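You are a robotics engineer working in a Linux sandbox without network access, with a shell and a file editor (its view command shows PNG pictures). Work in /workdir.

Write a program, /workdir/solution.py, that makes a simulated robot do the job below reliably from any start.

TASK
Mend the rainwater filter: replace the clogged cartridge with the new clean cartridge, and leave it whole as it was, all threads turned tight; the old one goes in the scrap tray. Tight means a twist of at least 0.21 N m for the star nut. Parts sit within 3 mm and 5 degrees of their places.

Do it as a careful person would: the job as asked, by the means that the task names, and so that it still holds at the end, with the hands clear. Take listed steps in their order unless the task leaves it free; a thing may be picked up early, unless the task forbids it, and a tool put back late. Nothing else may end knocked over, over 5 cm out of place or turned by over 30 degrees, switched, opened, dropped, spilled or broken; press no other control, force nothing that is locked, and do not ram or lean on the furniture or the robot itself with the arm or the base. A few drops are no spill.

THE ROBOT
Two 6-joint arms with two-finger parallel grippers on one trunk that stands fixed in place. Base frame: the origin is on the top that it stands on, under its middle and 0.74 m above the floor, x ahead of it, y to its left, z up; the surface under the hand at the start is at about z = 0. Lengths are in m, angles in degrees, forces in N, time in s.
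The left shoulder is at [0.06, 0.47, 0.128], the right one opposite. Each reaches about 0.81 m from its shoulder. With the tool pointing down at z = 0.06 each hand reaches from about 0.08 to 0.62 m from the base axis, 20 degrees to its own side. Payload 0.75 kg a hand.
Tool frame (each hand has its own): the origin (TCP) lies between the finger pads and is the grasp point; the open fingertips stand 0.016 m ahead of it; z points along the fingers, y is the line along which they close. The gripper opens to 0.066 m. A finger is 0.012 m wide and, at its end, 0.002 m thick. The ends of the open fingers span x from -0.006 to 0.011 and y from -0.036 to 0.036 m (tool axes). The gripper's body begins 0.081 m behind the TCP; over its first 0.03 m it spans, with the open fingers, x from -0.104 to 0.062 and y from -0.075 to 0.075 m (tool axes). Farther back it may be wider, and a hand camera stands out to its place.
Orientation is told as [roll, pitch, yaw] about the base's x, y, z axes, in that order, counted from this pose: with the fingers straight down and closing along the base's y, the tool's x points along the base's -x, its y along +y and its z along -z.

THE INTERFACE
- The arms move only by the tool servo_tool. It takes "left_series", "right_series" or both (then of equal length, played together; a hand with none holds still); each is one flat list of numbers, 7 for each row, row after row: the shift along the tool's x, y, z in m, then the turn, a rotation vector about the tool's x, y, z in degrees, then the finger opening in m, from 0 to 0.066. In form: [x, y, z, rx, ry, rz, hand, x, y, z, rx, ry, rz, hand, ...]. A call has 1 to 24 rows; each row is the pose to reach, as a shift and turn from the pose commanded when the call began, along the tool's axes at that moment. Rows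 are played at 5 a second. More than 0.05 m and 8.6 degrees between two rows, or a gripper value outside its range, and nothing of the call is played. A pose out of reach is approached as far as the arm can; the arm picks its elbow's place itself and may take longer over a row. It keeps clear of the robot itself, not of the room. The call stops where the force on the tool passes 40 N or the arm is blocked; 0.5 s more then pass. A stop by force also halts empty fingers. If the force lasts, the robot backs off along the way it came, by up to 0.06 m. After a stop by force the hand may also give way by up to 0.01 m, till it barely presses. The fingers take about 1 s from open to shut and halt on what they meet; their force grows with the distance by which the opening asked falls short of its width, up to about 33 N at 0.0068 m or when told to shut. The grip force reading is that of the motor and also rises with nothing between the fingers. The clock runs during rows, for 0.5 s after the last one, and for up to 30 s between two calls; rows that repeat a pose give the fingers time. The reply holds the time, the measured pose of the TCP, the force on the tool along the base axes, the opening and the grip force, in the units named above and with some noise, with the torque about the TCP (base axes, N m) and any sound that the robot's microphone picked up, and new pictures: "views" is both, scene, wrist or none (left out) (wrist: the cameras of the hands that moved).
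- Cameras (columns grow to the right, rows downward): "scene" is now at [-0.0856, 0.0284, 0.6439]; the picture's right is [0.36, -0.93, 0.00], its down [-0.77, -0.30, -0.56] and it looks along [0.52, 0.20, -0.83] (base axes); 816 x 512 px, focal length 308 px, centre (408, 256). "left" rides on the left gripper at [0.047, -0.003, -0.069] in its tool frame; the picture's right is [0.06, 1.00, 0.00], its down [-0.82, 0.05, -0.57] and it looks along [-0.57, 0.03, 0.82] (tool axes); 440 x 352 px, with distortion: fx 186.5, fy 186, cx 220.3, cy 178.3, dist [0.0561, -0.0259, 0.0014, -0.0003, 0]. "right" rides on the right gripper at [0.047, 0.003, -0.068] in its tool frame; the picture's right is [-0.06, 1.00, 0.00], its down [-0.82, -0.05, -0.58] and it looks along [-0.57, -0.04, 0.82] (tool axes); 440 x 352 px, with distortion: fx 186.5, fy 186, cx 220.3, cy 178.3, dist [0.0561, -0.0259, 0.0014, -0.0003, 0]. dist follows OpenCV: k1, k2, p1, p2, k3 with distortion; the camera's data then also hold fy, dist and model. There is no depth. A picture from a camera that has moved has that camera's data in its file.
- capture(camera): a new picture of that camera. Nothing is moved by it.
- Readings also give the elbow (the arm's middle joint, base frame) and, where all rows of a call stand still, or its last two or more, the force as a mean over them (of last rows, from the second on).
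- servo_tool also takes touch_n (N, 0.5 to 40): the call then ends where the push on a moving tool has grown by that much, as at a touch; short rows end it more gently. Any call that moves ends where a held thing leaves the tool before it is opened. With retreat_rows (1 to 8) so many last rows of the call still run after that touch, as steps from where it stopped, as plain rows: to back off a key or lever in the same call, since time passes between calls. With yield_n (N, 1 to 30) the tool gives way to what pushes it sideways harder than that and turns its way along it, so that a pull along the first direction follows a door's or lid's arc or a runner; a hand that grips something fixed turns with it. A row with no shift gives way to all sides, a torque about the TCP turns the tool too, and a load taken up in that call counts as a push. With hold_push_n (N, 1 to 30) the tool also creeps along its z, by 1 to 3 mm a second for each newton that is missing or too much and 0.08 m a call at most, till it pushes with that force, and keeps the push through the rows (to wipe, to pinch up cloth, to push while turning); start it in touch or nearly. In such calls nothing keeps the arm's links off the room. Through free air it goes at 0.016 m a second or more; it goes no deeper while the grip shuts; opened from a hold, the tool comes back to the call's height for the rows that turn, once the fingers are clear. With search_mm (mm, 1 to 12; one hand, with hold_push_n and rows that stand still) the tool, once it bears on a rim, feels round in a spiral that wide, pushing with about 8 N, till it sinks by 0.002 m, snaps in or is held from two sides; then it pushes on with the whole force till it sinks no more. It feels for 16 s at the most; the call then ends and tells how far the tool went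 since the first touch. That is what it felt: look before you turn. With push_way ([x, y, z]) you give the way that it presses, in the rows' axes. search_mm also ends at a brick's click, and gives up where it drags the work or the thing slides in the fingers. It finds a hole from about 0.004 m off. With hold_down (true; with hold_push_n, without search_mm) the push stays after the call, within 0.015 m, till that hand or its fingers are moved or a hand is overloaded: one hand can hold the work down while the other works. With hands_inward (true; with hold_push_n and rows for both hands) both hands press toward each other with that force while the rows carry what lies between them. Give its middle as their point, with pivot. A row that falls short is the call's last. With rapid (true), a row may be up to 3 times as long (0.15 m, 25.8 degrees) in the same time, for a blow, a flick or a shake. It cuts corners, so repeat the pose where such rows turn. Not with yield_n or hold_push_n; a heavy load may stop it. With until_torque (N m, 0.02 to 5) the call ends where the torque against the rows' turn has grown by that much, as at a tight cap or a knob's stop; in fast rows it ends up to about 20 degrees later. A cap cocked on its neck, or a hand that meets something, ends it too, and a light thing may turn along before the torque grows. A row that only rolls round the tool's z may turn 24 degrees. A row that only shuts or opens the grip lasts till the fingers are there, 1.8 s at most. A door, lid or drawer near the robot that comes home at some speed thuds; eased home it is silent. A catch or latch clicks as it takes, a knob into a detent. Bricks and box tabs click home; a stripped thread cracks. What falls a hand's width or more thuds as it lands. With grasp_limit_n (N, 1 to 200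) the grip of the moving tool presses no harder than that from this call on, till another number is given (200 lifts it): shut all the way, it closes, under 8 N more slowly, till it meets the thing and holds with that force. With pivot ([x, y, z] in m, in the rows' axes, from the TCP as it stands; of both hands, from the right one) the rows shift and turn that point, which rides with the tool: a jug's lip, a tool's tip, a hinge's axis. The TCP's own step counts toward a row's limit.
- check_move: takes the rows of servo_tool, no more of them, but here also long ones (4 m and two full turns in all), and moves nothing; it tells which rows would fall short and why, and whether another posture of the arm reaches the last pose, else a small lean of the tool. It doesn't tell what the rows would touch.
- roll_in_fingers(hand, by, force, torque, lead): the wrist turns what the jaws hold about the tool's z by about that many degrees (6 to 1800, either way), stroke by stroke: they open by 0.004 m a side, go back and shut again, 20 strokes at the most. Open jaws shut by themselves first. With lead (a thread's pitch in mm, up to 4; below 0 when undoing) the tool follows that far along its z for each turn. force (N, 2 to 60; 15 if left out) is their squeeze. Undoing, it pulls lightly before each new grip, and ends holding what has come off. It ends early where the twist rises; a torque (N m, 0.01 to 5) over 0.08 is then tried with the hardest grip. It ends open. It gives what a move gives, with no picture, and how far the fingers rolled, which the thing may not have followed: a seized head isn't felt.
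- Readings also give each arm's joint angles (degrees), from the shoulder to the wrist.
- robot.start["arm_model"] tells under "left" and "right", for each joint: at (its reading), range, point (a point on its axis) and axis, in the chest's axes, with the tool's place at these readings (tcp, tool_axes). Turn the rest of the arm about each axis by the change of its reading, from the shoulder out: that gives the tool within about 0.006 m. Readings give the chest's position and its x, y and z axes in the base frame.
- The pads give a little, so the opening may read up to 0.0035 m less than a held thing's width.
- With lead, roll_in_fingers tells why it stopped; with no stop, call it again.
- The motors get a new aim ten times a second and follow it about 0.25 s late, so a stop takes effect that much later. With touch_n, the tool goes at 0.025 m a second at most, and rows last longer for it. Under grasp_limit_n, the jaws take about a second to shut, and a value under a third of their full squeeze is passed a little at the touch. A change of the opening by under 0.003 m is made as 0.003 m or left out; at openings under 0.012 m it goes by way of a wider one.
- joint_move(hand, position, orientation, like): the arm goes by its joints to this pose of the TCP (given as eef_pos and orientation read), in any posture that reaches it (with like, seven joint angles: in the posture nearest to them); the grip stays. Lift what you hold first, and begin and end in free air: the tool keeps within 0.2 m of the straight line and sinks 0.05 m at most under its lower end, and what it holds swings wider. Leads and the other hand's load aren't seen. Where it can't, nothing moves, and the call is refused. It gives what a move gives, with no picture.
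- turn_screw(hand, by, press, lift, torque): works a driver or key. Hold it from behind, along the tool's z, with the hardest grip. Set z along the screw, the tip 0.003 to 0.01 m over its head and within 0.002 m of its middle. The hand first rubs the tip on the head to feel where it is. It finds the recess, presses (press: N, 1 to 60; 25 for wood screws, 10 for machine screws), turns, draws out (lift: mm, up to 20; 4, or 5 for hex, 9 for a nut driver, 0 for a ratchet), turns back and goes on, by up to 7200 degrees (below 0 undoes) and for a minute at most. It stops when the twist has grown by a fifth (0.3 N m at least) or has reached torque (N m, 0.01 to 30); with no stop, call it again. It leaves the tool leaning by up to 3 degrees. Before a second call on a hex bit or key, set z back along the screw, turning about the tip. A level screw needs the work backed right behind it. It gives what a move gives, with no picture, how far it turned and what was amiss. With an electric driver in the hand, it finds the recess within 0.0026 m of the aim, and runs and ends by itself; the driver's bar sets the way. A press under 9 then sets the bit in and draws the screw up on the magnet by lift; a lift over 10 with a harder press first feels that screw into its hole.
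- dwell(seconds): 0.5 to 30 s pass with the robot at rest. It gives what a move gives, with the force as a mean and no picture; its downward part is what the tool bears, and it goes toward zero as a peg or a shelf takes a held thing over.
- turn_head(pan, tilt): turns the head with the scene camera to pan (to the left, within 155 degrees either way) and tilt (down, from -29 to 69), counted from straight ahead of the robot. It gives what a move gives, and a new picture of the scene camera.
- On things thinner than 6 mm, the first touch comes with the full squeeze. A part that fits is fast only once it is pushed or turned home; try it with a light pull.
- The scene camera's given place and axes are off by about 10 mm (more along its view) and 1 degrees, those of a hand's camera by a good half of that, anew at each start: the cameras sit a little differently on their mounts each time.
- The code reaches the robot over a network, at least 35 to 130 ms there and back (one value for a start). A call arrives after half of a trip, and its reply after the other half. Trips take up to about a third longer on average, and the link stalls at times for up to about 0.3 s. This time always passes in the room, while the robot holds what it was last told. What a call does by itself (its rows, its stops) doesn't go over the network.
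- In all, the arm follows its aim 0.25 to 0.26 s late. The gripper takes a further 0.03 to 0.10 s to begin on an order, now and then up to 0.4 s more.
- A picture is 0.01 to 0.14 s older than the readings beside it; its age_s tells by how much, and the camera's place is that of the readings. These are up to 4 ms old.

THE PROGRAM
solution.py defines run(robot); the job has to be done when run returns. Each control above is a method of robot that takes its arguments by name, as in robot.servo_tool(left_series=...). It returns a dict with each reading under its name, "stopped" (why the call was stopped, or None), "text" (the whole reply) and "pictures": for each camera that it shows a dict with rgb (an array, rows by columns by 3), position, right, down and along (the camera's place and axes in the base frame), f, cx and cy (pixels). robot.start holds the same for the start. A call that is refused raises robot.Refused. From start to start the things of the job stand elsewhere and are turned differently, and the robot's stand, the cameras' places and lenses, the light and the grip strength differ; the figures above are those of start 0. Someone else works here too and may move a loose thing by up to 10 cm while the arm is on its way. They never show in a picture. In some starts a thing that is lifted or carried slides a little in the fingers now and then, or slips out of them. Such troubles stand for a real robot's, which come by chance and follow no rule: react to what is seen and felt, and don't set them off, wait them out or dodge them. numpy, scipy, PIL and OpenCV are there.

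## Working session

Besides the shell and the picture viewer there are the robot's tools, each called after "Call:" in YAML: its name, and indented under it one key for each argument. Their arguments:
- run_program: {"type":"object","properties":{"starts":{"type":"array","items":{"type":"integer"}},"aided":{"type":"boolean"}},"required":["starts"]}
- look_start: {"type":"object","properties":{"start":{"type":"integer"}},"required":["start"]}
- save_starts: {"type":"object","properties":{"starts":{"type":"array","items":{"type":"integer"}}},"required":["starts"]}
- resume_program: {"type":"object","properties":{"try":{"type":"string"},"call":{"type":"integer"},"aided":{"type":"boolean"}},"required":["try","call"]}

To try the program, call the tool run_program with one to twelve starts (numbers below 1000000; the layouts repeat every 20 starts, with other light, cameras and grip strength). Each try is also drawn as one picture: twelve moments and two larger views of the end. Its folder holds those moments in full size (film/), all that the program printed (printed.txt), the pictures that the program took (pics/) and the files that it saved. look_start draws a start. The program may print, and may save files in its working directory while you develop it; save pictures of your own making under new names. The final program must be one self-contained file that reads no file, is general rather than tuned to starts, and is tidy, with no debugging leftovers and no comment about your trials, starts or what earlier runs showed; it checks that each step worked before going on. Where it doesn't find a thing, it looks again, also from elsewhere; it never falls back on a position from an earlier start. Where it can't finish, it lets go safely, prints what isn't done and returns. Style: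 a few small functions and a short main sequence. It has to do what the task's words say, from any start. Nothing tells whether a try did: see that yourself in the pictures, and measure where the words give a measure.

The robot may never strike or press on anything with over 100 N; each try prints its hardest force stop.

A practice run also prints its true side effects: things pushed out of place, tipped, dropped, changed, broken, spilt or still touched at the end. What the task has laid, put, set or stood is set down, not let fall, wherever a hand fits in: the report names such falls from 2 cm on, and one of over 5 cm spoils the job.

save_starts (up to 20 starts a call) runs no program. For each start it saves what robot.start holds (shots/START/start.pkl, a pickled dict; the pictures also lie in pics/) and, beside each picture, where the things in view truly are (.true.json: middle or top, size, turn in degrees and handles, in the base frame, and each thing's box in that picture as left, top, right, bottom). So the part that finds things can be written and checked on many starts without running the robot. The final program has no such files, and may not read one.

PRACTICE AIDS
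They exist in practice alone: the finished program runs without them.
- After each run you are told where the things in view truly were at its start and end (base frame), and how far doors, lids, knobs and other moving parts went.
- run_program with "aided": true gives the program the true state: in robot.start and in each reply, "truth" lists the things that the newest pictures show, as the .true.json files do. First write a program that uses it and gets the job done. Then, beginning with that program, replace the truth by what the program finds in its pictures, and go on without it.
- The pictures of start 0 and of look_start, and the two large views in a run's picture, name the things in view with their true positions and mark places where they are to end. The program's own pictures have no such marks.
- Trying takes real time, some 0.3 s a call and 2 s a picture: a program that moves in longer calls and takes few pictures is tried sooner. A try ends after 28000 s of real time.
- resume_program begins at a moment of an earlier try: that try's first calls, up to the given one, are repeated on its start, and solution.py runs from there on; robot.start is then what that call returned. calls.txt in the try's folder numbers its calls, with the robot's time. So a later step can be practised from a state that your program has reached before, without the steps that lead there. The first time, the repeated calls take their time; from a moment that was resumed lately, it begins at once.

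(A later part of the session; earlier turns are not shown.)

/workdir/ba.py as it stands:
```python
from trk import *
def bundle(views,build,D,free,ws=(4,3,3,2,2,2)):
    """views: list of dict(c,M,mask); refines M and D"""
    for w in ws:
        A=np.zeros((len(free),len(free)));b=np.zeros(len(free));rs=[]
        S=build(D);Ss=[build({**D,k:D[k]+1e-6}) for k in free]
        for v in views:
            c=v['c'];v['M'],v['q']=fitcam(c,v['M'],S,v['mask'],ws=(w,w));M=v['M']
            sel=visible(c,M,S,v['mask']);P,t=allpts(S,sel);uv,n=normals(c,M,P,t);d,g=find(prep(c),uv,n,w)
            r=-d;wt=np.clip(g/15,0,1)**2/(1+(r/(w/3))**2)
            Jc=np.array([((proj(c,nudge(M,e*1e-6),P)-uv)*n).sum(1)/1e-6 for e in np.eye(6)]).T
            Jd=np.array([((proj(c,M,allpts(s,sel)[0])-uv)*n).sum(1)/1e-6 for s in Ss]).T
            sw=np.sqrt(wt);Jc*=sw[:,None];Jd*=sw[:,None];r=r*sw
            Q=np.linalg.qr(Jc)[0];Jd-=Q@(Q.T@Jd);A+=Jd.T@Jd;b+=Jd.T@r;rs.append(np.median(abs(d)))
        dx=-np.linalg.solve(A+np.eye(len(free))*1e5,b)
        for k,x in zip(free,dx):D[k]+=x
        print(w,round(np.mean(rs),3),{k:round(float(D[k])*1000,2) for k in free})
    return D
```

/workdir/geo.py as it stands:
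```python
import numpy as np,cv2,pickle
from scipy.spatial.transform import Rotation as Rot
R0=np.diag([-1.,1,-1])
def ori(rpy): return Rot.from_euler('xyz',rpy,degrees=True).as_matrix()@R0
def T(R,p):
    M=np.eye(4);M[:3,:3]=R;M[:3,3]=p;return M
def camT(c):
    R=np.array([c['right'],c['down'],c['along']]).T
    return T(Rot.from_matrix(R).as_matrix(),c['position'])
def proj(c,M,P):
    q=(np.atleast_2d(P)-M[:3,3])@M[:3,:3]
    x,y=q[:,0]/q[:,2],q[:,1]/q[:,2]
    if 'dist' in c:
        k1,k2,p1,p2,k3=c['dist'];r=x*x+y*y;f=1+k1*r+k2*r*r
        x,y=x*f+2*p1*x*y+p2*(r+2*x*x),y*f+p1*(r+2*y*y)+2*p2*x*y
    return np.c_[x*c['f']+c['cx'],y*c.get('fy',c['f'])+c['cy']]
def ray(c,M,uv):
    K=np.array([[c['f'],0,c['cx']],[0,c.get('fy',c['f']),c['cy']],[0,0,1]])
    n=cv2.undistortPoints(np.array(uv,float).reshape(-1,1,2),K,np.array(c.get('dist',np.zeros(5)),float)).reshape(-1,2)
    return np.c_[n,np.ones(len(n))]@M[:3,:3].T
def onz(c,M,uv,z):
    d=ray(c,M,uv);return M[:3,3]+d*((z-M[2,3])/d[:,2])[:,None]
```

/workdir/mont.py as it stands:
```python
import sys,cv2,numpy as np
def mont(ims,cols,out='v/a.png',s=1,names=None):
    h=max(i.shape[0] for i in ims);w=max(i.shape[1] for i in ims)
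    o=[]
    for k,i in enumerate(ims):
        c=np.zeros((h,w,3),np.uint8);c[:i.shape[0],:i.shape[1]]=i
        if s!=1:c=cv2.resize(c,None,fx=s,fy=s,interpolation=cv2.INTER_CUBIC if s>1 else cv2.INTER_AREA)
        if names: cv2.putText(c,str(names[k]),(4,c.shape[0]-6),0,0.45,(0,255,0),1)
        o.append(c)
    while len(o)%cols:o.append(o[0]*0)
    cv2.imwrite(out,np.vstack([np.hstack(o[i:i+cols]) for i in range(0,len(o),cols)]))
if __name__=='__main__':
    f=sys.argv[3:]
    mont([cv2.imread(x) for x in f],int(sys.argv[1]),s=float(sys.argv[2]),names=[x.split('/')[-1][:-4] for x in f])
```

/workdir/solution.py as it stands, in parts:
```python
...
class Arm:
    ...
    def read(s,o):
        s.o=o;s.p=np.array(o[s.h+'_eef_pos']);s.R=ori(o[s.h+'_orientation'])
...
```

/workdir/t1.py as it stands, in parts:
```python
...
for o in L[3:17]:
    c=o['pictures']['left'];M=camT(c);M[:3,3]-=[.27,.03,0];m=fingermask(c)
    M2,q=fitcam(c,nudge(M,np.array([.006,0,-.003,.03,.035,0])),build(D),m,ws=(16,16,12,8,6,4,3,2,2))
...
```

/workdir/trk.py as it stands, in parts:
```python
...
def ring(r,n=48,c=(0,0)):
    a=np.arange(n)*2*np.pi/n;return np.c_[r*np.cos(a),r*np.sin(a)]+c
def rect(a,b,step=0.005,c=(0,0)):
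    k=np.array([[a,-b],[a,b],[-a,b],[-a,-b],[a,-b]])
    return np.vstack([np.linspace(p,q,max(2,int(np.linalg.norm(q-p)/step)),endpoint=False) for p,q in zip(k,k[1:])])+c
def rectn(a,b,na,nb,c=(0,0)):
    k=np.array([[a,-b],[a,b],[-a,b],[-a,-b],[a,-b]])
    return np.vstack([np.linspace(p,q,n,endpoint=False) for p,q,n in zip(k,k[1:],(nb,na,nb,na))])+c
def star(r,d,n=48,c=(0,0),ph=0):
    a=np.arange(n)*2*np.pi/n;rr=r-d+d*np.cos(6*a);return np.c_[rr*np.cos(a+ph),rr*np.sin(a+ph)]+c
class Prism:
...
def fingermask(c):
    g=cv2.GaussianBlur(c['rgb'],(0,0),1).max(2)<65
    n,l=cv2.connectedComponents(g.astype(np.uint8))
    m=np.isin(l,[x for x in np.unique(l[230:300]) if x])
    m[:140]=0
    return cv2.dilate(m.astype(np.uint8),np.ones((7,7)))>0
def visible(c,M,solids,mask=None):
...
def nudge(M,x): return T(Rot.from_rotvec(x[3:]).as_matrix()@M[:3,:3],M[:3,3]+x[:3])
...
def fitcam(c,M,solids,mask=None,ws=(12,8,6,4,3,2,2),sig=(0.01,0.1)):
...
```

```bash
cd /workdir
cat > kin.py <<'EOF'
from geo import *
J6=[0,1,3,4,5,6]
class Kin:
    def __init__(s,start,h):
        m=start['arm_model'][h];C=np.array(start['chest axes']).T;c=np.array(start['chest position'])
        s.at=np.radians(m['at'])[J6];ax=np.array(m['axis'])[J6]@C.T;s.ax=ax/np.linalg.norm(ax,axis=1)[:,None];s.pt=np.array(m['point'])[J6]@C.T+c
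        s.M=T(Rot.from_matrix(C@np.array(m['tool_axes']).T).as_matrix(),C@m['tcp']+c)
    def fk(s,q,jac=False):
        M=np.eye(4);A=[];P=[]
        for a,p,R in zip(s.ax,s.pt,Rot.from_rotvec(s.ax*(q-s.at)[:,None]).as_matrix()):
            A.append(M[:3,:3]@a);P.append(M[:3,:3]@p+M[:3,3]);M=M@T(R,p-R@p)
        M=M@s.M
        if jac: return M,np.c_[np.cross(A,M[:3,3]-np.array(P)),A].T
        return M
    def ik(s,G,q):
        for i in range(8):
            M,J=s.fk(q,True);e=diff(G,M);q=q+np.linalg.solve(J,e)
            if abs(e).max()<1e-6:break
        return q
def diff(A,B): return np.r_[A[:3,3]-B[:3,3],Rot.from_matrix(A[:3,:3]@B[:3,:3].T).as_rotvec()]
def readT(o,h): return T(ori(o[h+'_orientation']),o[h+'_eef_pos'])
def readq(o,h): return np.radians(o[h+'_joint angles'])[J6]
EOF
cat > t2.py <<'EOF'
from kin import *
np.set_printoptions(suppress=True,linewidth=200,precision=2)
for st in (0,1,2,7,11,18):
  start,F,L=pickle.load(open(f'runs/003_start{st}/log.pkl','rb'))
  for h in ('left','right'):
    K=Kin(start,h);E=[];Tq=[];DQ=[];FE=[];qp=None
    for hh,p,R,o in [l for l in L if l[0]==h][1:]:
        q0=readq(o,h);FE.append(diff(readT(o,h),K.fk(q0)));q=K.ik(readT(o,h),q0);qc=K.ik(T(R,p),q);J=K.fk(q,True)[1]
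        E.append(np.degrees(qc-q));Tq.append(-J.T@np.r_[o[h+'_ft_force'],o[h+'_torque']]);DQ.append(np.degrees(q-qp) if qp is not None else q*0);qp=q
    E,Tq,DQ=map(np.array,(E,Tq,DQ))
    if st==0 and h=='left':
        for a,b,c in zip(DQ,E,Tq):print(a.round(1),a[:0],b,c)
    fit=np.array([np.polyfit(E[:,j],Tq[:,j],1) for j in range(6)])
    print(st,h,'fk',np.abs(FE).max(0)[:3]*1000,'kp',fit[:,0],'e0',-fit[:,1]/fit[:,0],'res',(E-(Tq-fit[:,1])/fit[:,0]).std(0))
    print('     +',np.array([np.median(E[DQ[:,j]>.3,j]) for j in range(6)]),'-',np.array([np.median(E[DQ[:,j]<-.3,j]) for j in range(6)]))
EOF
python3 t2.py 2>/dev/null
```

```text
[ 0. -0.  0. -0.  0.  0.] [] [-0.16 -0.9   0.02  0.03 -0.26 -0.04] [ 0.04 -0.06  1.6   0.    0.7   0.01]
[ 23.1  32.  -26.4   0.   -5.8  22.9] [] [ 0.09  0.17 -1.41  0.03  0.21  0.4 ] [ 0.34 -0.51 -2.22  0.18 -1.43  0.01]
[  4.8  17.7 -23.4   0.1   5.6   5.1] [] [ 0.05  0.79 -3.11 -0.11  1.39  0.02] [-0.35 -1.26 -2.81 -0.09 -2.22 -0.02]
[  0.   -1.6  14.1   0.1 -11.2   0.1] [] [ 0.05 -1.67 -0.4  -0.18 -0.13 -0.05] [-0.39  0.22  3.19 -0.1   2.8   0.01]
[  0.   -0.1   0.   -0.2   0.  -44.5] [] [ 0.04 -1.58 -0.45 -0.03 -0.1  -0.55] [ 0.11 -1.1  -0.22  0.05  0.49 -0.01]
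[ -0.   -0.   -0.1  -0.   -0.  -45.2] [] [ 0.05 -1.53 -0.41 -0.05 -0.08 -0.37] [ 0.42 -1.39 -0.66  0.2   0.28 -0.  ]
[  0.   -0.   -0.    0.    0.  -45.2] [] [ 0.05 -1.51 -0.36 -0.08 -0.12 -0.17] [ 0.04 -0.62  0.75  0.05  1.02  0.01]
[ -0.    0.7  -8.5   0.    6.8 -44.9] [] [ 0.09 -0.39 -0.67 -0.11  0.12 -0.24] [-0.12 -1.05 -2.87 -0.04 -2.24 -0.01]
[ -4.5 -16.6  32.5  -0.2 -14.8  84.7] [] [-0.15 -1.74  0.12  0.06 -0.44  0.33] [-0.04  0.2   2.69 -0.05  1.78  0.  ]
[  6.2  32.9 -61.    0.2  26.9  56.7] [] [ 1.09 -1.12  1.77 -0.09 -1.5  11.05] [ 0.12  0.39 -0.62  0.11 -1.37 -0.01]
[-19.5 -44.7  71.4  -0.2 -26.  -79. ] [] [ 6.49 -2.98  0.71  0.08  0.71 15.98] [ 0.08  0.01  2.26 -0.01  1.44 -0.02]
[ -9.3 -12.4  20.7  -0.   -8.4  -9.8] [] [10.71 -5.48  3.06  0.12  0.91 20.69] [ 0.02 -0.18  1.81  0.08  1.07 -0.01]
[  2.8   3.8   8.7   0.3 -13.7   2.6] [] [10.58 -3.26  2.37 -0.2   0.55 20.75] [ 0.1   0.67  0.75  0.15 -0.11  0.06]
[  3.6  -0.3 -15.2  -0.2  16.8   3.8] [] [ 9.36 -3.38  0.39 -0.02  1.34 19.35] [ 0.15 -0.98 -0.65  0.03  0.4  -0.02]
[ 11.6  17.9 -21.    0.    2.1  56.4] [] [ 4.34  1.1  -3.53  0.01  1.73 14.54] [-0.31 -0.63 -2.23 -0.18 -1.15  0.03]
[ 0.   0.2 -0.9 -0.   0.6  0. ] [] [ 4.42  0.72 -3.05 -0.23  1.23 14.62] [-0.08 -0.33 -2.07 -0.09 -1.22  0.01]
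[-1.1 -0.2  1.   0.5 -0.8 -0.7] [] [ 4.53 -0.87 -1.93 -0.1   0.79 14.34] [-0.08  0.12  2.62 -0.04  1.73 -0.04]
[ 1.3 -0.   2.3 -0.3 -2.7  1.1] [] [ 4.54 -0.07 -2.11 -0.3   0.82 14.56] [ 0.07  0.76  1.89 -0.    0.82 -0.02]
[ 0.7  0.9 -3.3 -0.7  4.1  0.6] [] [ 4.12  1.12 -3.64  0.35  1.83 14.21] [ 0.09 -0.45 -2.27 -0.03 -1.29 -0.02]
[-1.1  0.1  0.8 -0.  -0.1 -1. ] [] [ 4.19 -0.46 -2.07  0.39  0.89 14.18] [-0.32  0.    1.71 -0.12  1.08 -0.01]
[ 0.2 -0.  -0.2  0.8 -0.9  0. ] [] [ 4.34  0.92 -3.51  0.2   1.19 14.44] [ 0.34 -0.45 -2.08  0.25 -1.49  0.03]
[ 0.7  0.  -0.1 -0.6  0.1  0.6] [] [ 4.55  0.06 -2.99 -0.17  1.77 14.74] [ 0.06  0.13  2.06 -0.02  1.64  0.01]
[-0.   0.8 -1.9 -0.5  1.8  0.4] [] [ 3.85  1.24 -3.9   0.39  2.08 13.64] [ 0.06 -0.13 -2.09 -0.05 -1.37  0.01]
[-0.3 -1.9  2.5 -0.  -0.8 -0.2] [] [ 4.51 -0.47 -2.81  0.09  1.72 14.19] [-0.05  0.11  2.5  -0.02  1.62 -0.01]
[-0.1 -0.  -1.6 -0.7  1.8 -0.1] [] [ 4.36  1.01 -3.75  0.07  2.35 14.01] [ 0.15 -0.77 -2.51 -0.03 -1.27 -0.  ]
[ 0.2  0.8  0.1  0.6 -3.6  0.3] [] [ 4.45  0.89 -2.92 -0.15  1.55 14.13] [ 0.04  0.83  0.43  0.08 -0.28 -0.01]
[-1.4  0.   0.1  1.7  0.6 -1.4] [] [ 4.3  -0.43 -1.92  0.1   1.22 14.02] [ 0.13  0.08  1.32  0.06  1.15 -0.03]
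[ 1.2  0.3 -1.6 -0.3  2.1  1. ] [] [ 4.34  1.1  -3.83 -0.04  1.93 14.26] [-0.12 -0.42 -2.26 -0.07 -1.3  -0.01]
[-0.7 -2.   4.  -1.1 -3.3 -0.6] [] [ 4.83 -0.72 -2.08 -0.67  1.23 14.63] [ 0.13  0.12  2.26 -0.02  1.48 -0.07]
[-29.9 -20.7   2.2   0.5  20.3  14.8] [] [11.19 -8.47  4.74  0.04  2.26 21.3 ] [ 0.03 -1.11 -0.6  -0.02  0.58  0.01]
0 left fk [0.55 0.49 0.84] kp [ 0.    0.03  0.29  0.   -0.27 -0.  ] e0 [  -0.54    6.77   -1.45   -3.53    1.31 -128.7 ] res [ 38.48  17.37   6.5   41.77   4.88 815.48]
     + [ 4.34  0.79 -0.4  -0.03  1.56 14.26] - [ 4.68 -2.36 -3.11  0.07  0.81 14.1 ]
0 right fk [0.37 0.45 0.88] kp [ 0.    0.    0.   -0.01 -0.    0.  ] e0 [  10.51  888.89 -248.12    1.01  115.81   42.75] res [ 511.8  2415.61 3156.92   23.2   769.86  240.53]
     + [  9.32  11.05 -14.95   0.1    5.31  26.46] - [ 10.42   8.42 -17.78  -0.07   4.9   26.67]
1 left fk [0.73 0.45 0.54] kp [-0.01  0.    0.   -0.07 -0.    0.  ] e0 [  16.63  118.15 -181.27    0.41   57.37   21.28] res [  28.06  230.11 5924.68    1.51  497.88   67.14]
     + [ 7.22  4.81 -6.34 -0.05  4.16 24.18] - [ 7.8  -0.21 -9.41  0.11  2.55 24.01]
1 right fk [0.49 0.41 0.41] kp [ 0.01 -0.08  0.36  0.06 -0.3  -0.  ] e0 [ 6.02 -2.89 -1.91  0.31  1.37  5.62] res [18.51  7.36  6.2   1.74  4.86 21.78]
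     + [ 2.26  1.13 -0.67  0.33  1.46  7.41] - [ 3.21 -1.33 -3.31 -0.38  0.46  3.62]
2 left fk [0.43 0.55 0.5 ] kp [ 0.3  -0.09  4.17  0.22 -2.52  0.04] e0 [-0.17 -3.64 -0.58 -0.13  0.13  0.17] res [0.57 5.64 0.19 0.54 0.45 0.51]
     + [ 0.17 -0.01 -0.11  0.11  0.24  0.23] - [-0.1  -1.41 -0.92 -0.07 -0.17 -0.19]
2 right fk [0.59 0.34 0.51] kp [ 0.    0.    0.    0.05 -0.   -0.  ] e0 [  19.75  124.44 -684.41    0.25  169.46   34.01] res [  48.71  678.07 4382.13    2.17  838.2    25.69]
     + [ 11.6   28.16 -34.12   0.45  15.38  26.8 ] - [ 12.27  18.09 -43.57  -0.13  10.33  27.06]
7 left fk [0.57 0.47 0.77] kp [-0. -0.  0.  0. -0.  0.] e0 [   41.36   -73.89 -1457.21    -3.71   634.52  -102.41] res [ 151.62 1808.82 8246.81   49.27 3141.39  540.12]
     + [ 13.55  28.43 -40.44  -0.23  16.22  29.94] - [ 14.14  19.13 -46.27   0.07  12.47  30.25]
7 right fk [0.53 0.6  0.66] kp [ 0.   -0.09  0.71  0.15 -1.12 -0.  ] e0 [18.37 -3.16 -1.45  0.17  0.79  0.52] res [64.94  6.44  3.1   0.7   1.31 96.4 ]
     + [ 1.72  0.12 -0.12  0.24  1.01  5.41] - [ 1.55 -1.69 -1.86 -0.15  0.28  4.97]
11 left fk [0.48 0.43 0.78] kp [ 0.25 -0.35  4.12  0.33 -1.79  0.03] e0 [-0.34 -1.67 -0.44 -0.11  0.03 -0.06] res [0.75 1.77 0.24 0.39 0.78 0.81]
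     + [ 0.17 -0.09  0.06  0.17  0.34  0.17] - [-0.26 -1.5  -0.92 -0.14 -0.19 -0.46]
11 right fk [0.7  0.51 0.87] kp [ 0.01  0.   -0.   -0.01  0.    0.  ] e0 [   1.37  541.84  586.63    4.47 -402.9   -26.85] res [  25.43 1437.6  4918.04    8.49 2331.35  284.28]
     + [ 12.06  27.64 -34.24   0.41  15.79  28.9 ] - [ 13.08  21.84 -43.22  -0.08  10.86  29.11]
18 left fk [0.57 0.46 0.54] kp [-0.02 -0.    0.   -0.03  0.    0.  ] e0 [    7.7    -62.38 -1252.53     0.52  -131.11   102.91] res [    7.97   245.1  18346.67     3.9   1380.39   282.46]
     + [ 6.06  2.09 -2.8  -0.06  3.32 21.24] - [ 6.41 -1.65 -7.89  0.26  1.67 21.14]
18 right fk [0.62 0.3  0.6 ] kp [ 0.25 -0.21  0.57  0.13 -0.15  0.06] e0 [-0.19 -1.78 -0.63 -0.26  1.18 -0.16] res [ 0.87  3.36  4.25  0.86 10.47  0.34]
     + [ 0.08 -0.1   0.08  0.25  0.22  0.18] - [-0.06 -1.53 -1.14 -0.24 -0.29 -0.16]
```

```bash
cd /workdir; cat > t2.py <<'EOF'
from kin import *
np.set_printoptions(suppress=True,linewidth=200,precision=2)
keys=set()
for st in (0,1,2,7,11,18):
  start,F,L=pickle.load(open(f'runs/003_start{st}/log.pkl','rb'))
  for i,(h,p,R,o) in enumerate(L):
    keys|=set(o)
    ex=[l for l in o['text'].split('\n') if l.split(':')[0] not in start and 'joints allow' not in l]
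    if ex and st<2: print(st,i,h,p,o[h+'_eef_pos'],o[h+'_joint angles'],ex)
print(keys-set(start))
for st,h in ((2,'left'),):
    start,F,L=pickle.load(open(f'runs/003_start{st}/log.pkl','rb'))
    K=Kin(start,h);qp=None
    for hh,p,R,o in [l for l in L if l[0]==h][1:]:
        q0=readq(o,h);q=K.ik(readT(o,h),q0);qc=K.ik(T(R,p),q);J=K.fk(q,True)[1]
        if qp is not None:print(np.degrees(q-qp).round(1),np.degrees(qc-q),-J.T@np.r_[o[h+'_ft_force'],o[h+'_torque']])
        qp=q
EOF
python3 t2.py 2>/dev/null
```

```text
0 2 right [ 0.28 -0.07  0.32] [0.2798, -0.0688, 0.3197] [61.2, 32.7, 0.0, 22.4, 0.2, 125.2, 60.9] ['right hand out of reach, approached as far as the arm can: row 1 (row 1: joint 5 at its end (1 is at the shoulder); short by 0.006 m and 0.0 degrees)']
0 12 left [ 0.27 -0.03  0.24] [0.2713, -0.0081, 0.2274] [66.1, 45.9, 0.0, 17.7, 0.1, 117.2, 26.1] ['left hand out of reach, approached as far as the arm can: row 7 (row 7: the arm is stretched; short by 0.006 m and 2.0 degrees)']
0 34 right [0.27 0.03 0.26] [0.2696, -0.0145, 0.2605] [65.2, 43.2, 0.0, 15.8, 0.4, 122.3, 65.1] ['right hand out of reach, approached as far as the arm can: row 2 (row 2: joint 5 at its end (1 is at the shoulder); short by 0.019 m and 0.0 degrees)']
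0 41 right [0.27 0.09 0.24] [0.2708, 0.0034, 0.2351] [66.0, 46.8, 0.0, 14.3, -0.1, 120.1, 18.4] ['right hand out of reach, approached as far as the arm can: row 6 (row 6: joint 5 at its end (1 is at the shoulder); short by 0.007 m and 2.0 degrees)']
1 0 left [0.28 0.07 0.32] [0.2798, 0.0674, 0.3195] [61.3, 34.1, 0.0, 20.0, 0.1, 126.4, 61.0] ['left hand out of reach, approached as far as the arm can: row 1 (row 1: joint 5 at its end (1 is at the shoulder); short by 0.007 m and 0.0 degrees)']
1 5 left [ 0.22 -0.02  0.26] [0.2223, -0.0116, 0.2523] [71.4, 43.9, 0.0, 16.3, 0.0, 120.7, 71.3] ['left hand out of reach, approached as far as the arm can: row 3 (row 3: joint 5 at its end (1 is at the shoulder); short by 0.009 m and 0.0 degrees)']
1 12 left [ 0.22 -0.08  0.24] [0.2201, -0.03, 0.2238] [72.3, 48.6, 0.0, 13.3, 0.0, 119.2, 25.3] ['left hand out of reach, approached as far as the arm can: row 6 (row 6: the arm is stretched; short by 0.005 m and 2.0 degrees)']
1 41 right [0.22 0.04 0.24] [0.2221, 0.0263, 0.2309] [71.9, 47.5, 0.0, 13.9, 0.1, 119.4, 36.7] ['right hand out of reach, approached as far as the arm can: row 8 (row 8: the arm is stretched; short by 0.013 m and 5.0 degrees)']
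{'left hand out of reach, approached as far as the arm can', "right joints allow a turn about the tool's z of", 'right hand out of reach, approached as far as the arm can', "left joints allow a turn about the tool's z of"}
[ 19.2  23.1 -14.4  -0.1  -8.3  19.2] [ 0.11 -0.04 -1.15  0.07  0.02  0.02] [ 0.43 -0.37 -2.03  0.29 -1.5   0.03]
[  5.7  14.3 -15.9   0.2   1.2   5.6] [ 0.17 -0.07 -1.28 -0.11  0.5   0.26] [ 0.23 -0.75 -2.5   0.16 -1.63 -0.02]
[ 0.  -0.  10.8 -0.  -9.7  0.2] [ 0.15 -1.55 -0.25 -0.07 -0.17  0.06] [0.25 0.23 2.68 0.04 1.92 0.01]
[  0.1  -0.    0.2  -0.2  -0.1 -44.5] [ 0.07 -1.54 -0.44  0.11 -0.04 -0.42] [-0.01 -0.32  2.07 -0.08  1.75 -0.03]
[ -0.   -0.   -0.    0.    0.  -45.2] [ 0.1  -1.51 -0.42  0.05 -0.07 -0.21] [ 0.18  0.04  1.86  0.03  1.39 -0.01]
[  0.   -0.    0.    0.1  -0.2 -45.2] [ 0.1  -1.49 -0.44 -0.04  0.06 -0.01] [ 0.24 -0.21  1.37  0.2   1.23 -0.01]
[  0.   -0.1  -6.3  -0.1   5.9 -44.7] [ 0.09 -0.8  -0.84  0.08  0.21 -0.29] [-0.26 -1.39 -2.12 -0.09 -0.88 -0.  ]
[ -5.7 -13.7  24.6   0.2 -10.7  83.7] [-0.07 -1.45 -0.06 -0.09 -0.13  0.23] [-0.05  0.02  2.27 -0.02  1.52  0.02]
[  9.   27.8 -48.2  -0.1  19.7  69.2] [-0.02  0.03 -1.39  0.1   0.45  0.11] [ 0.06 -1.33 -2.88 -0.04 -2.27  0.02]
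[-17.1 -40.   56.2  -0.1 -15.8 -77. ] [-0.3  -1.24 -0.08  0.14 -0.03 -0.3 ] [ 0.04 -0.18  1.94 -0.01  1.25 -0.02]
[ -7.8 -14.8  20.7   0.1  -6.4  -8. ] [-0.31 -0.75 -0.12  0.01 -0.05 -0.11] [-0.06 -0.2   1.48 -0.04  0.86 -0.  ]
[  2.9   4.7   9.1   0.  -14.6   2.9] [ 0.35  0.24 -0.21  0.01 -0.17  0.55] [-0.29  0.71  0.7  -0.16 -0.24  0.02]
[  3.3   0.1 -16.5  -0.   17.3   3.4] [ 0.24 -0.54 -0.75  0.05  0.24  0.33] [ 0.22 -0.34 -1.18  0.18 -0.27  0.02]
[  9.3  20.7 -20.3   0.1  -0.7  54.2] [ 0.24  0.03 -1.15 -0.05  0.32  0.44] [-0.01 -0.13 -1.88  0.05 -1.09 -0.01]
[ 0.   0.1 -0.6 -0.   0.3  0.1] [ 0.32 -0.28 -0.92 -0.22  0.08  0.44] [ 0.14 -0.49 -2.06 -0.01 -1.    0.02]
[-0.7 -0.4  0.9  0.4 -0.7 -0.8] [-0.08 -1.49 -0.11  0.1  -0.21  0.01] [ 0.22 -0.54  2.    0.13  1.52 -0.01]
[ 1.2 -0.   2.2 -0.4 -2.7  1.3] [ 0.13 -0.74 -0.1  -0.01 -0.32  0.23] [0.18 0.69 1.74 0.08 0.68 0.  ]
[ 0.4  1.  -3.1 -0.1  3.9  0.6] [ 0.16  0.07 -1.21 -0.04  0.48  0.06] [ 0.26 -0.4  -2.06  0.14 -1.08  0.01]
[-1.   0.1  0.9  0.  -0.2 -1. ] [-0.1  -1.31 -0.15 -0.05 -0.16 -0.19] [-0.19  0.08  2.35 -0.17  1.41 -0.04]
[ 0.   0.1 -0.6  0.5 -0.6  0. ] [ 0.29 -0.12 -0.9   0.12 -0.31  0.18] [ 0.06 -0.21 -1.94  0.09 -1.43  0.01]
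[ 0.9  0.1 -0.1 -0.5  0.   0.9] [ 0.4  -1.09 -0.39 -0.37  0.34  0.32] [ 0.16 -0.33  1.11  0.01  1.17 -0.02]
[-0.2  1.1 -2.1 -0.3  2.1 -0.3] [-0.12 -0.21 -0.74 -0.07  0.03 -0.12] [-0.07 -0.59 -2.37  0.03 -1.19 -0.06]
[-0.1 -2.2  2.3 -0.3 -0.5  0.1] [ 0.23 -1.41 -0.18 -0.01 -0.07  0.03] [0.12 0.04 2.48 0.05 1.57 0.02]
[ 0.   0.  -1.5 -0.8  1.7  0. ] [ 0.03 -0.08 -0.92 -0.04  0.31 -0.17] [-0.01 -0.33 -2.31 -0.1  -1.27 -0.02]
[ 0.3  0.7  0.2  0.2 -3.7  0.4] [ 0.1  -0.13 -0.14  0.32 -0.4  -0.12] [ 0.2   0.9   0.61  0.2  -0.23  0.  ]
[-1.7  0.1  0.6  2.2  0.2 -1.8] [ 0.03 -1.36  0.01  0.06  0.07 -0.17] [ 0.17 -0.1   2.02  0.17  1.7  -0.02]
[ 1.2  0.2 -2.  -0.3  2.3  1.3] [ 0.29 -0.07 -0.93 -0.15  0.24  0.09] [ 0.33 -0.66 -2.52  0.1  -1.25 -0.02]
[-0.  -2.2  4.  -1.6 -3.1 -0.1] [-0.12 -1.42 -0.07 -0.16 -0.22 -0.21] [-0.25 -0.29  2.37 -0.2   1.65 -0.01]
[-19.2 -20.7  -0.6   0.7  23.2  25.2] [-0.44 -0.87 -0.87  0.24  0.2  -0.06] [ 0.03 -1.32 -0.68  0.04  0.74 -0.06]
```

```bash
cd /workdir
cat > t3.py <<'EOF'
from ba import *
from kin import *
D=dict(pa=.0586,pb=.1033,cr=.0528,cz=.1235,ea=.013,eb=.095,ez0=.118,ez=.124,nr=.0169,nd=.00143,n0=.1487,n1=.161)
def build(D):
    globals().update(D)
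    return [Prism(rectn(pa,pb,24,40),0,.005,'t',name='plate'),Prism(ring(cr,96),cz-.006,cz,'t',name='b'),Prism(ring(.052),.0,.123,'',name='b'),Prism(rectn(ea,eb,6,40),ez0,ez,'tf',name='b'),
 Prism(star(nr,nd,c=(0,.082)),n0,n1,'tfs',name='r1'),Prism(star(nr,nd,c=(0,-.082)),n0,n1,'tfs',name='r2'),Prism(rect(.095,.01),.01,.03,'',name='p')]
S=build(D);out={}
rng=np.random.default_rng(0)
for st in (0,1,2,7,11,18):
  start,F,L=pickle.load(open(f'runs/003_start{st}/log.pkl','rb'))
  for h in ('left','right'):
    V=[];x=None
    for hh,p,R,o in L:
        if hh!=h or h not in o.get('pictures',{}):continue
        c=o['pictures'][h];M=camT(c);M[:3,3]-=F;m=fingermask(c)
        best=(None,-1)
        if x is not None:
            try: best=fitcam(c,nudge(M,x),S,m,ws=(6,4,3,2,2))
            except Exception as e: continue
        else:
          for i in range(30):
            r=fitcam(c,nudge(M,rng.normal(size=6)*np.repeat([.003,.04],3)),S,m)
            if r[1]>best[1]:best=r
            if best[1]>.8:break
        if best[1]>.75:
            if x is None:x=diff(best[0],M)
            n=sum(map(len,visible(c,best[0],S,m)))
            V.append(dict(c=c,M=best[0],M0=M,mask=m,o=o,q=best[1],n=n))
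    out[st,h]=(start,F,V);E=np.array([diff(v['M'],v['M0']) for v in V])*np.repeat([1000,57.3],3)
    print(st,h,len(V),np.median(E,0).round(1),E.std(0).round(2),np.mean([v['q'] for v in V]).round(2))
VV=[v for k in out for v in out[k][2][:9:2]]
bundle([dict(v) for v in VV],build,D,list(D),ws=(2,2))
pickle.dump(out,open('cal.pkl','wb'))
EOF
time python3 t3.py 2>&1 | tail -20
```

```text
0 left 18 [ 1.3  2.7 -5.8  0.8 -0.7 -0.1] [0.85 1.46 0.65 0.35 0.22 0.13] 0.94
0 right 12 [-8.3  4.1  7.2 -3.8 -4.9 -1. ] [1.48 2.18 4.49 1.27 0.4  0.9 ] 0.96
1 left 9 [ 2.5 -0.2 -3.7 -2.  -0.2 -1.3] [2.93 1.57 0.74 0.31 0.14 0.21] 0.91
1 right 11 [-11.8  -1.9   9.1   1.9   1.6  -3.9] [1.62 3.33 2.36 0.46 0.38 0.46] 0.92
2 left 15 [  2.8  -4.2 -12.6   0.1  -2.8  -3.1] [1.24 2.92 1.06 1.15 0.25 0.44] 0.88
2 right 18 [-0.9 -3.2  8.5  1.2  2.2 -0.8] [1.58 1.05 2.07 0.5  0.27 0.47] 0.95
7 left 4 [-21.4 -15.9   3.9   1.2  -5.5  -0.6] [3.78 3.07 4.62 0.84 0.45 1.12] 0.95
7 right 10 [ 8.   2.2  1.2 -1.7 -0.7 -2.9] [0.9  3.09 1.94 0.46 0.35 0.42] 0.95
11 left 4 [  9.8  -1.8 -14.4   0.6   0.    1.2] [1.2  1.82 0.76 0.08 0.06 0.09] 0.93
11 right 13 [ -2.8  10.6 -14.5  -1.9  -3.4  -0.7] [2.11 1.32 2.51 0.39 0.33 0.67] 0.95
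18 left 3 [-1.8 13.6 14.1 -2.1  4.2 -0.9] [1.04 1.1  0.7  0.07 0.15 0.44] 0.92
18 right 13 [-11.2  -1.5  13.6   2.4  -0.5  -0.3] [2.43 2.02 0.54 0.24 0.14 0.11] 0.93
2 0.148 {'pa': 58.32, 'pb': 103.23, 'cr': 52.75, 'cz': 123.33, 'ea': 12.86, 'eb': 94.84, 'ez0': 117.31, 'ez': 124.21, 'nr': 16.82, 'nd': 1.38, 'n0': 148.48, 'n1': 160.68}
2 0.152 {'pa': 58.21, 'pb': 103.14, 'cr': 52.75, 'cz': 122.92, 'ea': 12.81, 'eb': 94.77, 'ez0': 116.93, 'ez': 124.14, 'nr': 16.8, 'nd': 1.37, 'n0': 148.26, 'n1': 160.44}
real	0m13.809s
user	0m13.253s
sys	0m0.736s
```

```bash
cd /workdir; cat > t4.py <<'EOF'
from trk import *
from mont import mont
ims=[];nm=[]
for st in (1,2,7,11,18,0):
  start,F,L=pickle.load(open(f'runs/003_start{st}/log.pkl','rb'))
  for h in ('left','right'):
    c=[o['pictures'][h] for hh,p,R,o in L if hh==h and h in o.get('pictures',{})][2]
    ims.append(c['rgb'][:300,:,::-1]);nm.append(f'{st}{h}')
mont(ims,4,names=nm)
EOF
python3 t4.py
```

```text
(no output)
```

View /workdir/v/a.png

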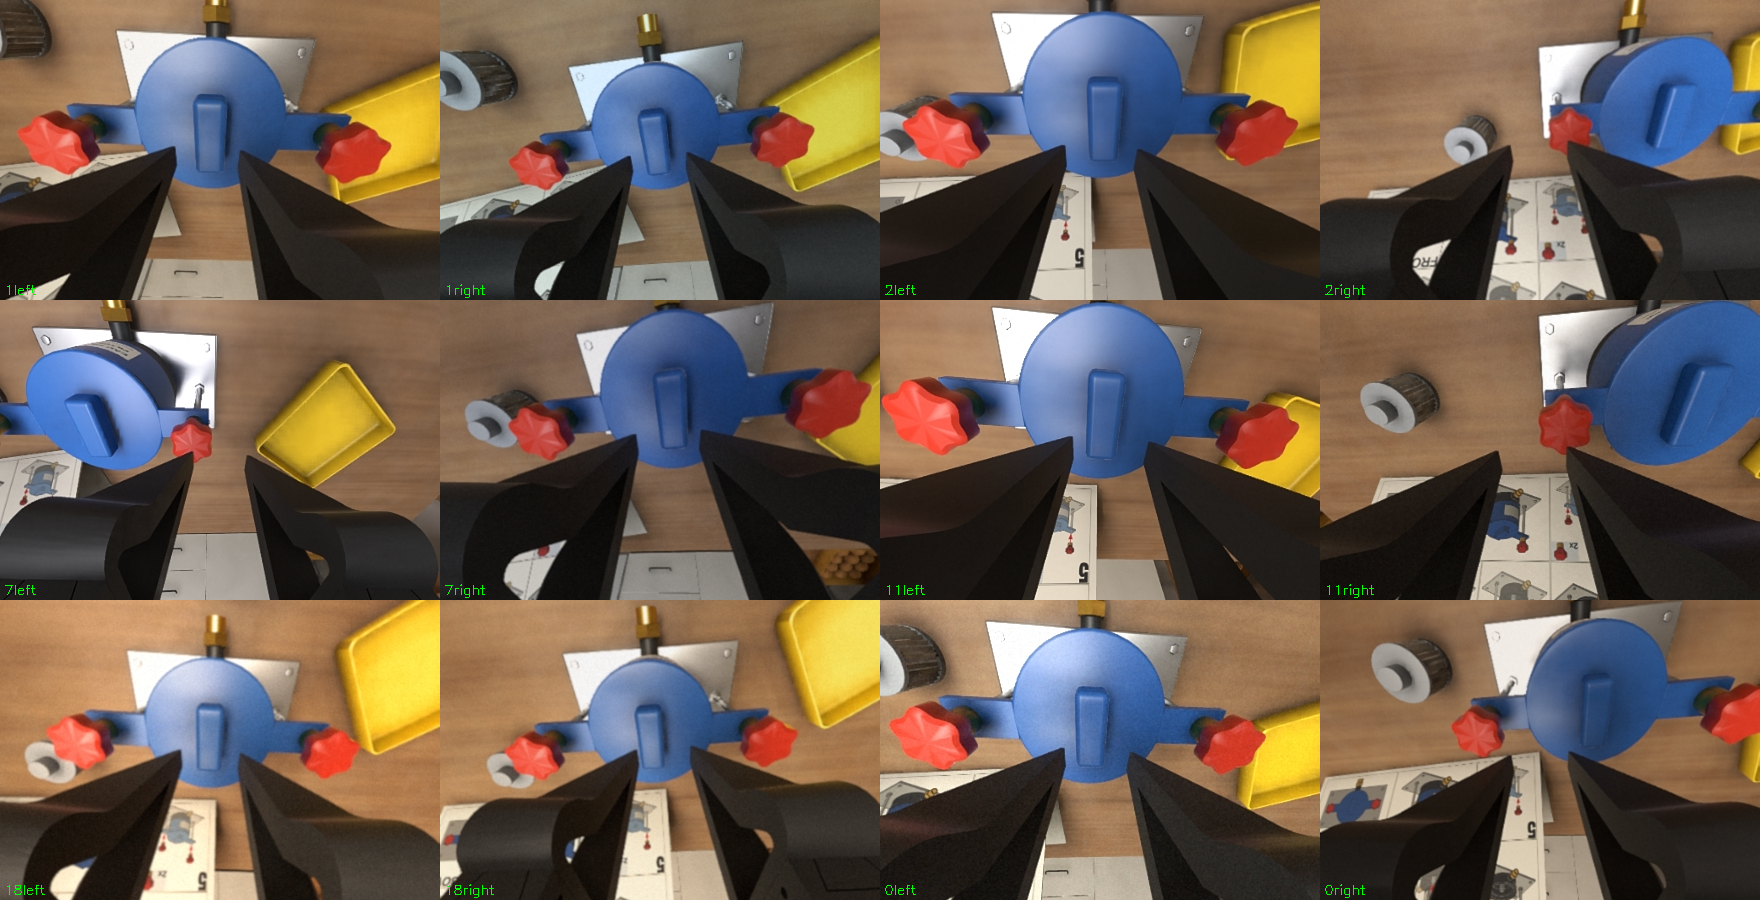

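```bash
cd /workdir; python3 - <<'EOF'
s=open('t3.py').read()
a=s.index("        if x is not None:");b=s.index("        if best[1]>.75:")
s=s[:a]+'''        for i in range(30):
            try: r=fitcam(c,nudge(M,(0 if x is None else x)+(i>0)*rng.normal(size=6)*np.repeat([.003,.04 if x is None else .015],3)),S,m)
            except Exception: continue
            if r[1]>best[1]:best=r
            if best[1]>.88:break
'''+s[b:]
s=s.replace("best[1]>.75","best[1]>.85").replace("if x is None:x=diff","x=diff").replace("bundle([","#bundle([")
open('t3.py','w').write(s)
EOF
python3 t3.py 2>&1 | tail -20
cat > t5.py <<'EOF'
from kin import *
from trk import nudge
from scipy.optimize import least_squares
np.set_printoptions(suppress=True,linewidth=200,precision=2)
C=pickle.load(open('cal.pkl','rb'));U=np.repeat([1000,57.3],3);res={}
for mode in range(3):
 print('mode',mode)
 for (st,h),(start,F,V) in C.items():
    K=Kin(start,h);V=[v for v in V if v['n']>120]
    Xs=[np.linalg.inv(readT(v['o'],h))@camT(v['c']) for v in V];X=nudge(Xs[0],np.mean([diff(x,Xs[0]) for x in Xs],0))
    for v in V:
        v['qq']=K.ik(camT(v['c'])@np.linalg.inv(X),readq(v['o'],h));J=K.fk(v['qq'],True)[1];v['g']=J[2]
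    def f(x,raw=False):
        r=[]
        for v in V:
            dq=x[:6].copy()
            if mode>0:dq[1:3]+=x[12:14]*(v['g'][1:3]-V[2]['g'][1:3])
            M=K.fk(v['qq']+dq)@nudge(X,x[6:12]);M[:3,3]-=F
            if mode>1:M=nudge(M,x[14:20])
            r.append(diff(v['M'],M))
        r=np.array(r)
        return r if raw else np.r_[(r/np.repeat([.0005,.003],3)).ravel(),x/np.r_[[.05]*6,[.005]*3,[.01]*3,.05,.05,[.005]*3,[.02]*3]]
    x=least_squares(f,np.zeros(20),loss='soft_l1',x_scale=.01).x;res[st,h]=(X,x)
    print(st,h,len(V),(f(x,1)*U).std(0),*((np.degrees(x[:6]).round(1),(x[6:12]*U).round(1),x[12:14],(x[14:]*U).round(1)) if mode else ()))
    if mode==2 and st==2 and h=='left':print(f(x,1)*U)
pickle.dump(res,open('cal2.pkl','wb'))
EOF
python3 t5.py
```

```text
0 left 19 [ 1.4  2.3 -5.8  0.7 -0.7 -0. ] [0.78 1.53 0.63 0.33 0.22 0.13] 0.94
0 right 16 [-8.3  4.4  7.1 -2.6 -4.9 -1.2] [3.82 2.88 4.38 1.26 0.38 0.89] 0.96
1 left 17 [ 3.  -0.9 -4.8 -1.8 -0.2 -1.2] [2.93 4.2  0.86 0.23 0.23 0.15] 0.94
1 right 19 [-10.3  -2.5   8.1   2.1   1.6  -3.9] [4.3  4.05 1.8  0.27 0.16 0.32] 0.95
2 left 19 [  2.   -4.6 -13.1   0.   -2.8  -3. ] [2.5  2.02 1.38 0.33 0.43 0.29] 0.93
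2 right 16 [-0.8 -2.9  7.8  1.3  2.2 -0.7] [2.44 1.98 1.17 0.46 0.45 0.5 ] 0.97
7 left 16 [-11.7  -5.2  10.7   1.2  -6.3  -1.4] [5.72 5.89 4.12 1.   0.49 0.95] 0.96
7 right 20 [ 7.5  2.8  1.4 -1.7 -0.7 -2.9] [3.42 3.29 2.34 0.49 0.42 0.46] 0.95
11 left 18 [  5.2  -8.4 -14.2   1.    0.    1.2] [6.1  4.01 1.42 0.33 0.22 0.2 ] 0.95
11 right 19 [ -5.3   7.1 -13.1  -1.7  -3.4  -1. ] [2.93 2.58 3.75 0.64 1.04 0.62] 0.95
18 left 16 [ 2.9 11.2  8.7 -2.3  4.4 -0.2] [3.89 3.78 2.81 0.41 0.2  0.77] 0.93
18 right 17 [-11.   -1.6  13.7   2.4  -0.5  -0.3] [4.68 2.55 0.67 0.29 0.22 0.12] 0.94
mode 0
0 left 9 [0.26 0.66 0.73 0.06 0.04 0.08]
0 right 9 [0.37 0.49 1.89 0.29 0.17 0.16]
1 left 9 [0.53 0.22 0.46 0.1  0.04 0.05]
1 right 11 [0.31 0.6  1.3  0.23 0.12 0.09]
2 left 9 [0.48 0.25 0.41 0.11 0.05 0.03]
2 right 7 [0.48 0.89 0.67 0.07 0.1  0.06]
7 left 5 [0.17 0.28 1.05 0.11 0.06 0.3 ]
7 right 11 [0.58 1.24 1.83 0.49 0.29 0.25]
11 left 11 [0.46 0.46 0.53 0.1  0.06 0.11]
11 right 6 [0.82 0.11 0.55 0.06 0.05 0.14]
18 left 10 [0.49 0.35 0.8  0.2  0.06 0.11]
18 right 13 [0.8  0.44 0.77 0.17 0.08 0.1 ]
mode 1
0 left 9 [0.24 0.63 0.73 0.06 0.04 0.08] [ 0.1  0.2  0.3 -0.8  0.4 -0. ] [ 0.4  1.9  3.3 -0.3 -0.4 -0. ] [-0.01  0.03] [0. 0. 0. 0. 0. 0.]
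0 right 9 [0.38 0.44 1.44 0.23 0.11 0.16] [ 2.   1.1 -1.4 -5.5 -0.1  2.3] [ 6.3  0.  -5.9 -0.5  0.3  0.1] [0.01 0.28] [0. 0. 0. 0. 0. 0.]
1 left 9 [0.49 0.26 0.35 0.12 0.04 0.05] [ 0.5 -0.3  0.5  0.6 -2.2 -0.7] [-0.4  6.6  3.9  0.3  0.1 -0. ] [-0.02  0.  ] [0. 0. 0. 0. 0. 0.]
1 right 11 [0.33 0.59 1.16 0.23 0.13 0.09] [-0.4 -0.8  0.3  2.5 -0.7  3.4] [ 8.   1.6 -3.3  0.1 -0.1  0.1] [-0.01 -0.01] [0. 0. 0. 0. 0. 0.]
2 left 9 [0.47 0.27 0.39 0.11 0.05 0.03] [ 1.2 -0.  -0.1 -2.1 -0.9 -1.7] [-3.9  0.2 12.6 -0.1 -0.7  0.1] [-0. -0.] [0. 0. 0. 0. 0. 0.]
2 right 7 [0.63 0.75 0.36 0.05 0.12 0.06] [-0.7 -0.1  0.   2.1  0.4  0.3] [ 2.2 -0.2 -6.5 -0.6 -0.1  0. ] [-0.03 -0.01] [0. 0. 0. 0. 0. 0.]
7 left 5 [0.17 0.28 1.05 0.11 0.06 0.3 ] [ 3.3  0.4  0.2 -5.6 -2.9  0.9] [  9.5  -1.  -12.4  -0.6   0.1  -0. ] [0.   0.01] [0. 0. 0. 0. 0. 0.]
7 right 11 [0.45 1.26 1.02 0.24 0.14 0.25] [ 0.2  0.4 -0.5 -1.6  0.8  3.1] [-6.4 -4.5 -2.4 -0.2  0.1  0.1] [0.04 0.69] [0. 0. 0. 0. 0. 0.]
11 left 11 [0.47 0.46 0.53 0.1  0.06 0.11] [ 0.1  0.3 -1.  -0.6  1.4  1.3] [-9.8 -2.3 17.5  0.2  0.3 -0. ] [ 0.   -0.01] [0. 0. 0. 0. 0. 0.]
11 right 6 [0.79 0.15 0.5  0.06 0.04 0.14] [ 1.5  1.4 -1.2 -3.8  0.1  1.3] [-2.4  3.6  7.6  0.2 -0.2  0. ] [-0.01  0.03] [0. 0. 0. 0. 0. 0.]
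18 left 10 [0.49 0.36 0.77 0.19 0.06 0.11] [-1.7 -1.1 -0.2  4.6  0.7 -1.4] [4.9 6.1 0.1 0.4 0.1 0. ] [-0.   -0.04] [0. 0. 0. 0. 0. 0.]
18 right 13 [0.76 0.52 0.61 0.18 0.09 0.1 ] [ 1.1 -0.5 -0.3 -0.2 -1.7  1.4] [ 7.9 -1.7 -9.7 -0.3  0.3  0.1] [-0.02 -0.07] [0. 0. 0. 0. 0. 0.]
mode 2
0 left 9 [0.2  0.59 0.56 0.06 0.08 0.07] [ 0.1 -0.1  0.1 -0.5  0.4 -0.1] [ 0.4  1.8  2.1 -0.3 -0.4 -0. ] [-0.01  0.03] [ 0.7 -0.5 -4.   0.5 -0.1  0. ]
0 right 9 [0.17 0.33 1.42 0.24 0.11 0.14] [ 1.5  0.6 -1.4 -5.8 -0.2  1.6] [ 6.3  0.2 -1.1 -0.5  0.3  0.1] [-0.01  0.27] [-4.1  3.4  0.3 -0.5  0.5 -0.2]
1 left 9 [0.18 0.22 0.27 0.11 0.04 0.05] [-0.2 -0.   0.3  0.7 -2.4 -1.4] [-0.4  6.6  1.6  0.3  0.1  0. ] [-0.    0.01] [-5.8 -0.2 -0.7  0.2 -0.1  0.1]
1 right 11 [0.34 0.55 1.05 0.22 0.1  0.06] [-0.3 -0.5  0.4  2.2 -0.5  3.2] [ 7.9  1.8 -3.6  0.1 -0.   0.1] [-0.   -0.01] [-0.3 -0.6  2.7  0.7  0.  -0.2]
2 left 9 [0.23 0.12 0.24 0.09 0.04 0.05] [ 0.3  0.5 -0.5 -1.8 -1.4 -2.2] [-3.9  0.5  5.4 -0.1 -0.7  0.1] [ 0.01 -0.  ] [-6.6  0.5 -5.   0.5 -0.1 -0.3]
[[-0.47  0.06  0.58  0.18 -0.09  0.06]
 [ 0.21 -0.06  0.04  0.03  0.04  0.04]
 [ 0.02 -0.02  0.26 -0.06  0.01 -0.07]
 [-0.32  0.14 -0.11 -0.13 -0.06  0.  ]
 [ 0.08  0.08 -0.02 -0.03 -0.01 -0.02]
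 [-0.02  0.06 -0.14  0.01  0.    0.05]
 [-0.06 -0.32 -0.08  0.08  0.01 -0.11]
 [ 0.09 -0.01 -0.11 -0.07  0.05  0.04]
 [ 0.3   0.02 -0.26  0.03  0.05 -0.02]]
2 right 7 [0.17 0.63 0.3  0.07 0.08 0.07] [-0.7  0.6 -0.   2.1 -0.2  0.3] [ 2.  -0.1 -8.2 -0.5 -0.1  0. ] [-0.   -0.02] [-1.7 -3.6  4.4  0.2 -0.   0. ]
7 left 5 [0.13 0.35 0.55 0.09 0.05 0.22] [ 3.  -0.3  0.4 -4.4 -3.   1. ] [ 9.5 -0.9 -3.2 -0.5  0.2 -0. ] [0.   0.06] [-0.2 -2.6  4.3  1.1 -0.8  0.1]
7 right 11 [0.43 0.99 1.16 0.26 0.16 0.23] [ 1.  -0.3  0.3 -2.   1.3  3.6] [-6.4 -4.3 -0.7 -0.1  0.1  0.1] [0.01 0.63] [ 6.7  0.5 -1.   0.6  0.2 -0.2]
11 left 11 [0.28 0.42 0.45 0.08 0.06 0.1 ] [-0.6  0.6 -1.3 -0.4  0.8  0.7] [-9.9 -2.1 11.1  0.2  0.3 -0. ] [ 0.01 -0.  ] [-5.2  0.2 -5.8  0.6  0.  -0. ]
11 right 6 [0.26 0.14 0.23 0.06 0.03 0.13] [ 0.1  1.7 -1.4 -4.1 -0.9  0.1] [-2.4  3.4  2.5  0.2 -0.2 -0. ] [-0.    0.02] [-12.5   1.9  -3.2  -0.7   0.6   0.1]
18 left 10 [0.23 0.33 0.76 0.18 0.05 0.08] [-1.2 -1.2 -0.   4.4  0.8 -1. ] [ 4.9  5.9  0.   0.4  0.  -0. ] [-0.01 -0.05] [ 3.8  0.5  0.1 -0.3  0.2  0. ]
18 right 13 [0.25 0.35 0.41 0.11 0.1  0.08] [ 0.2  0.1 -0.4 -0.5 -1.5  0.2] [ 7.7 -1.8 -7.4 -0.3  0.3  0. ] [ 0.01 -0.05] [-7.9  0.4  6.9  1.  -0.  -0.3]
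```

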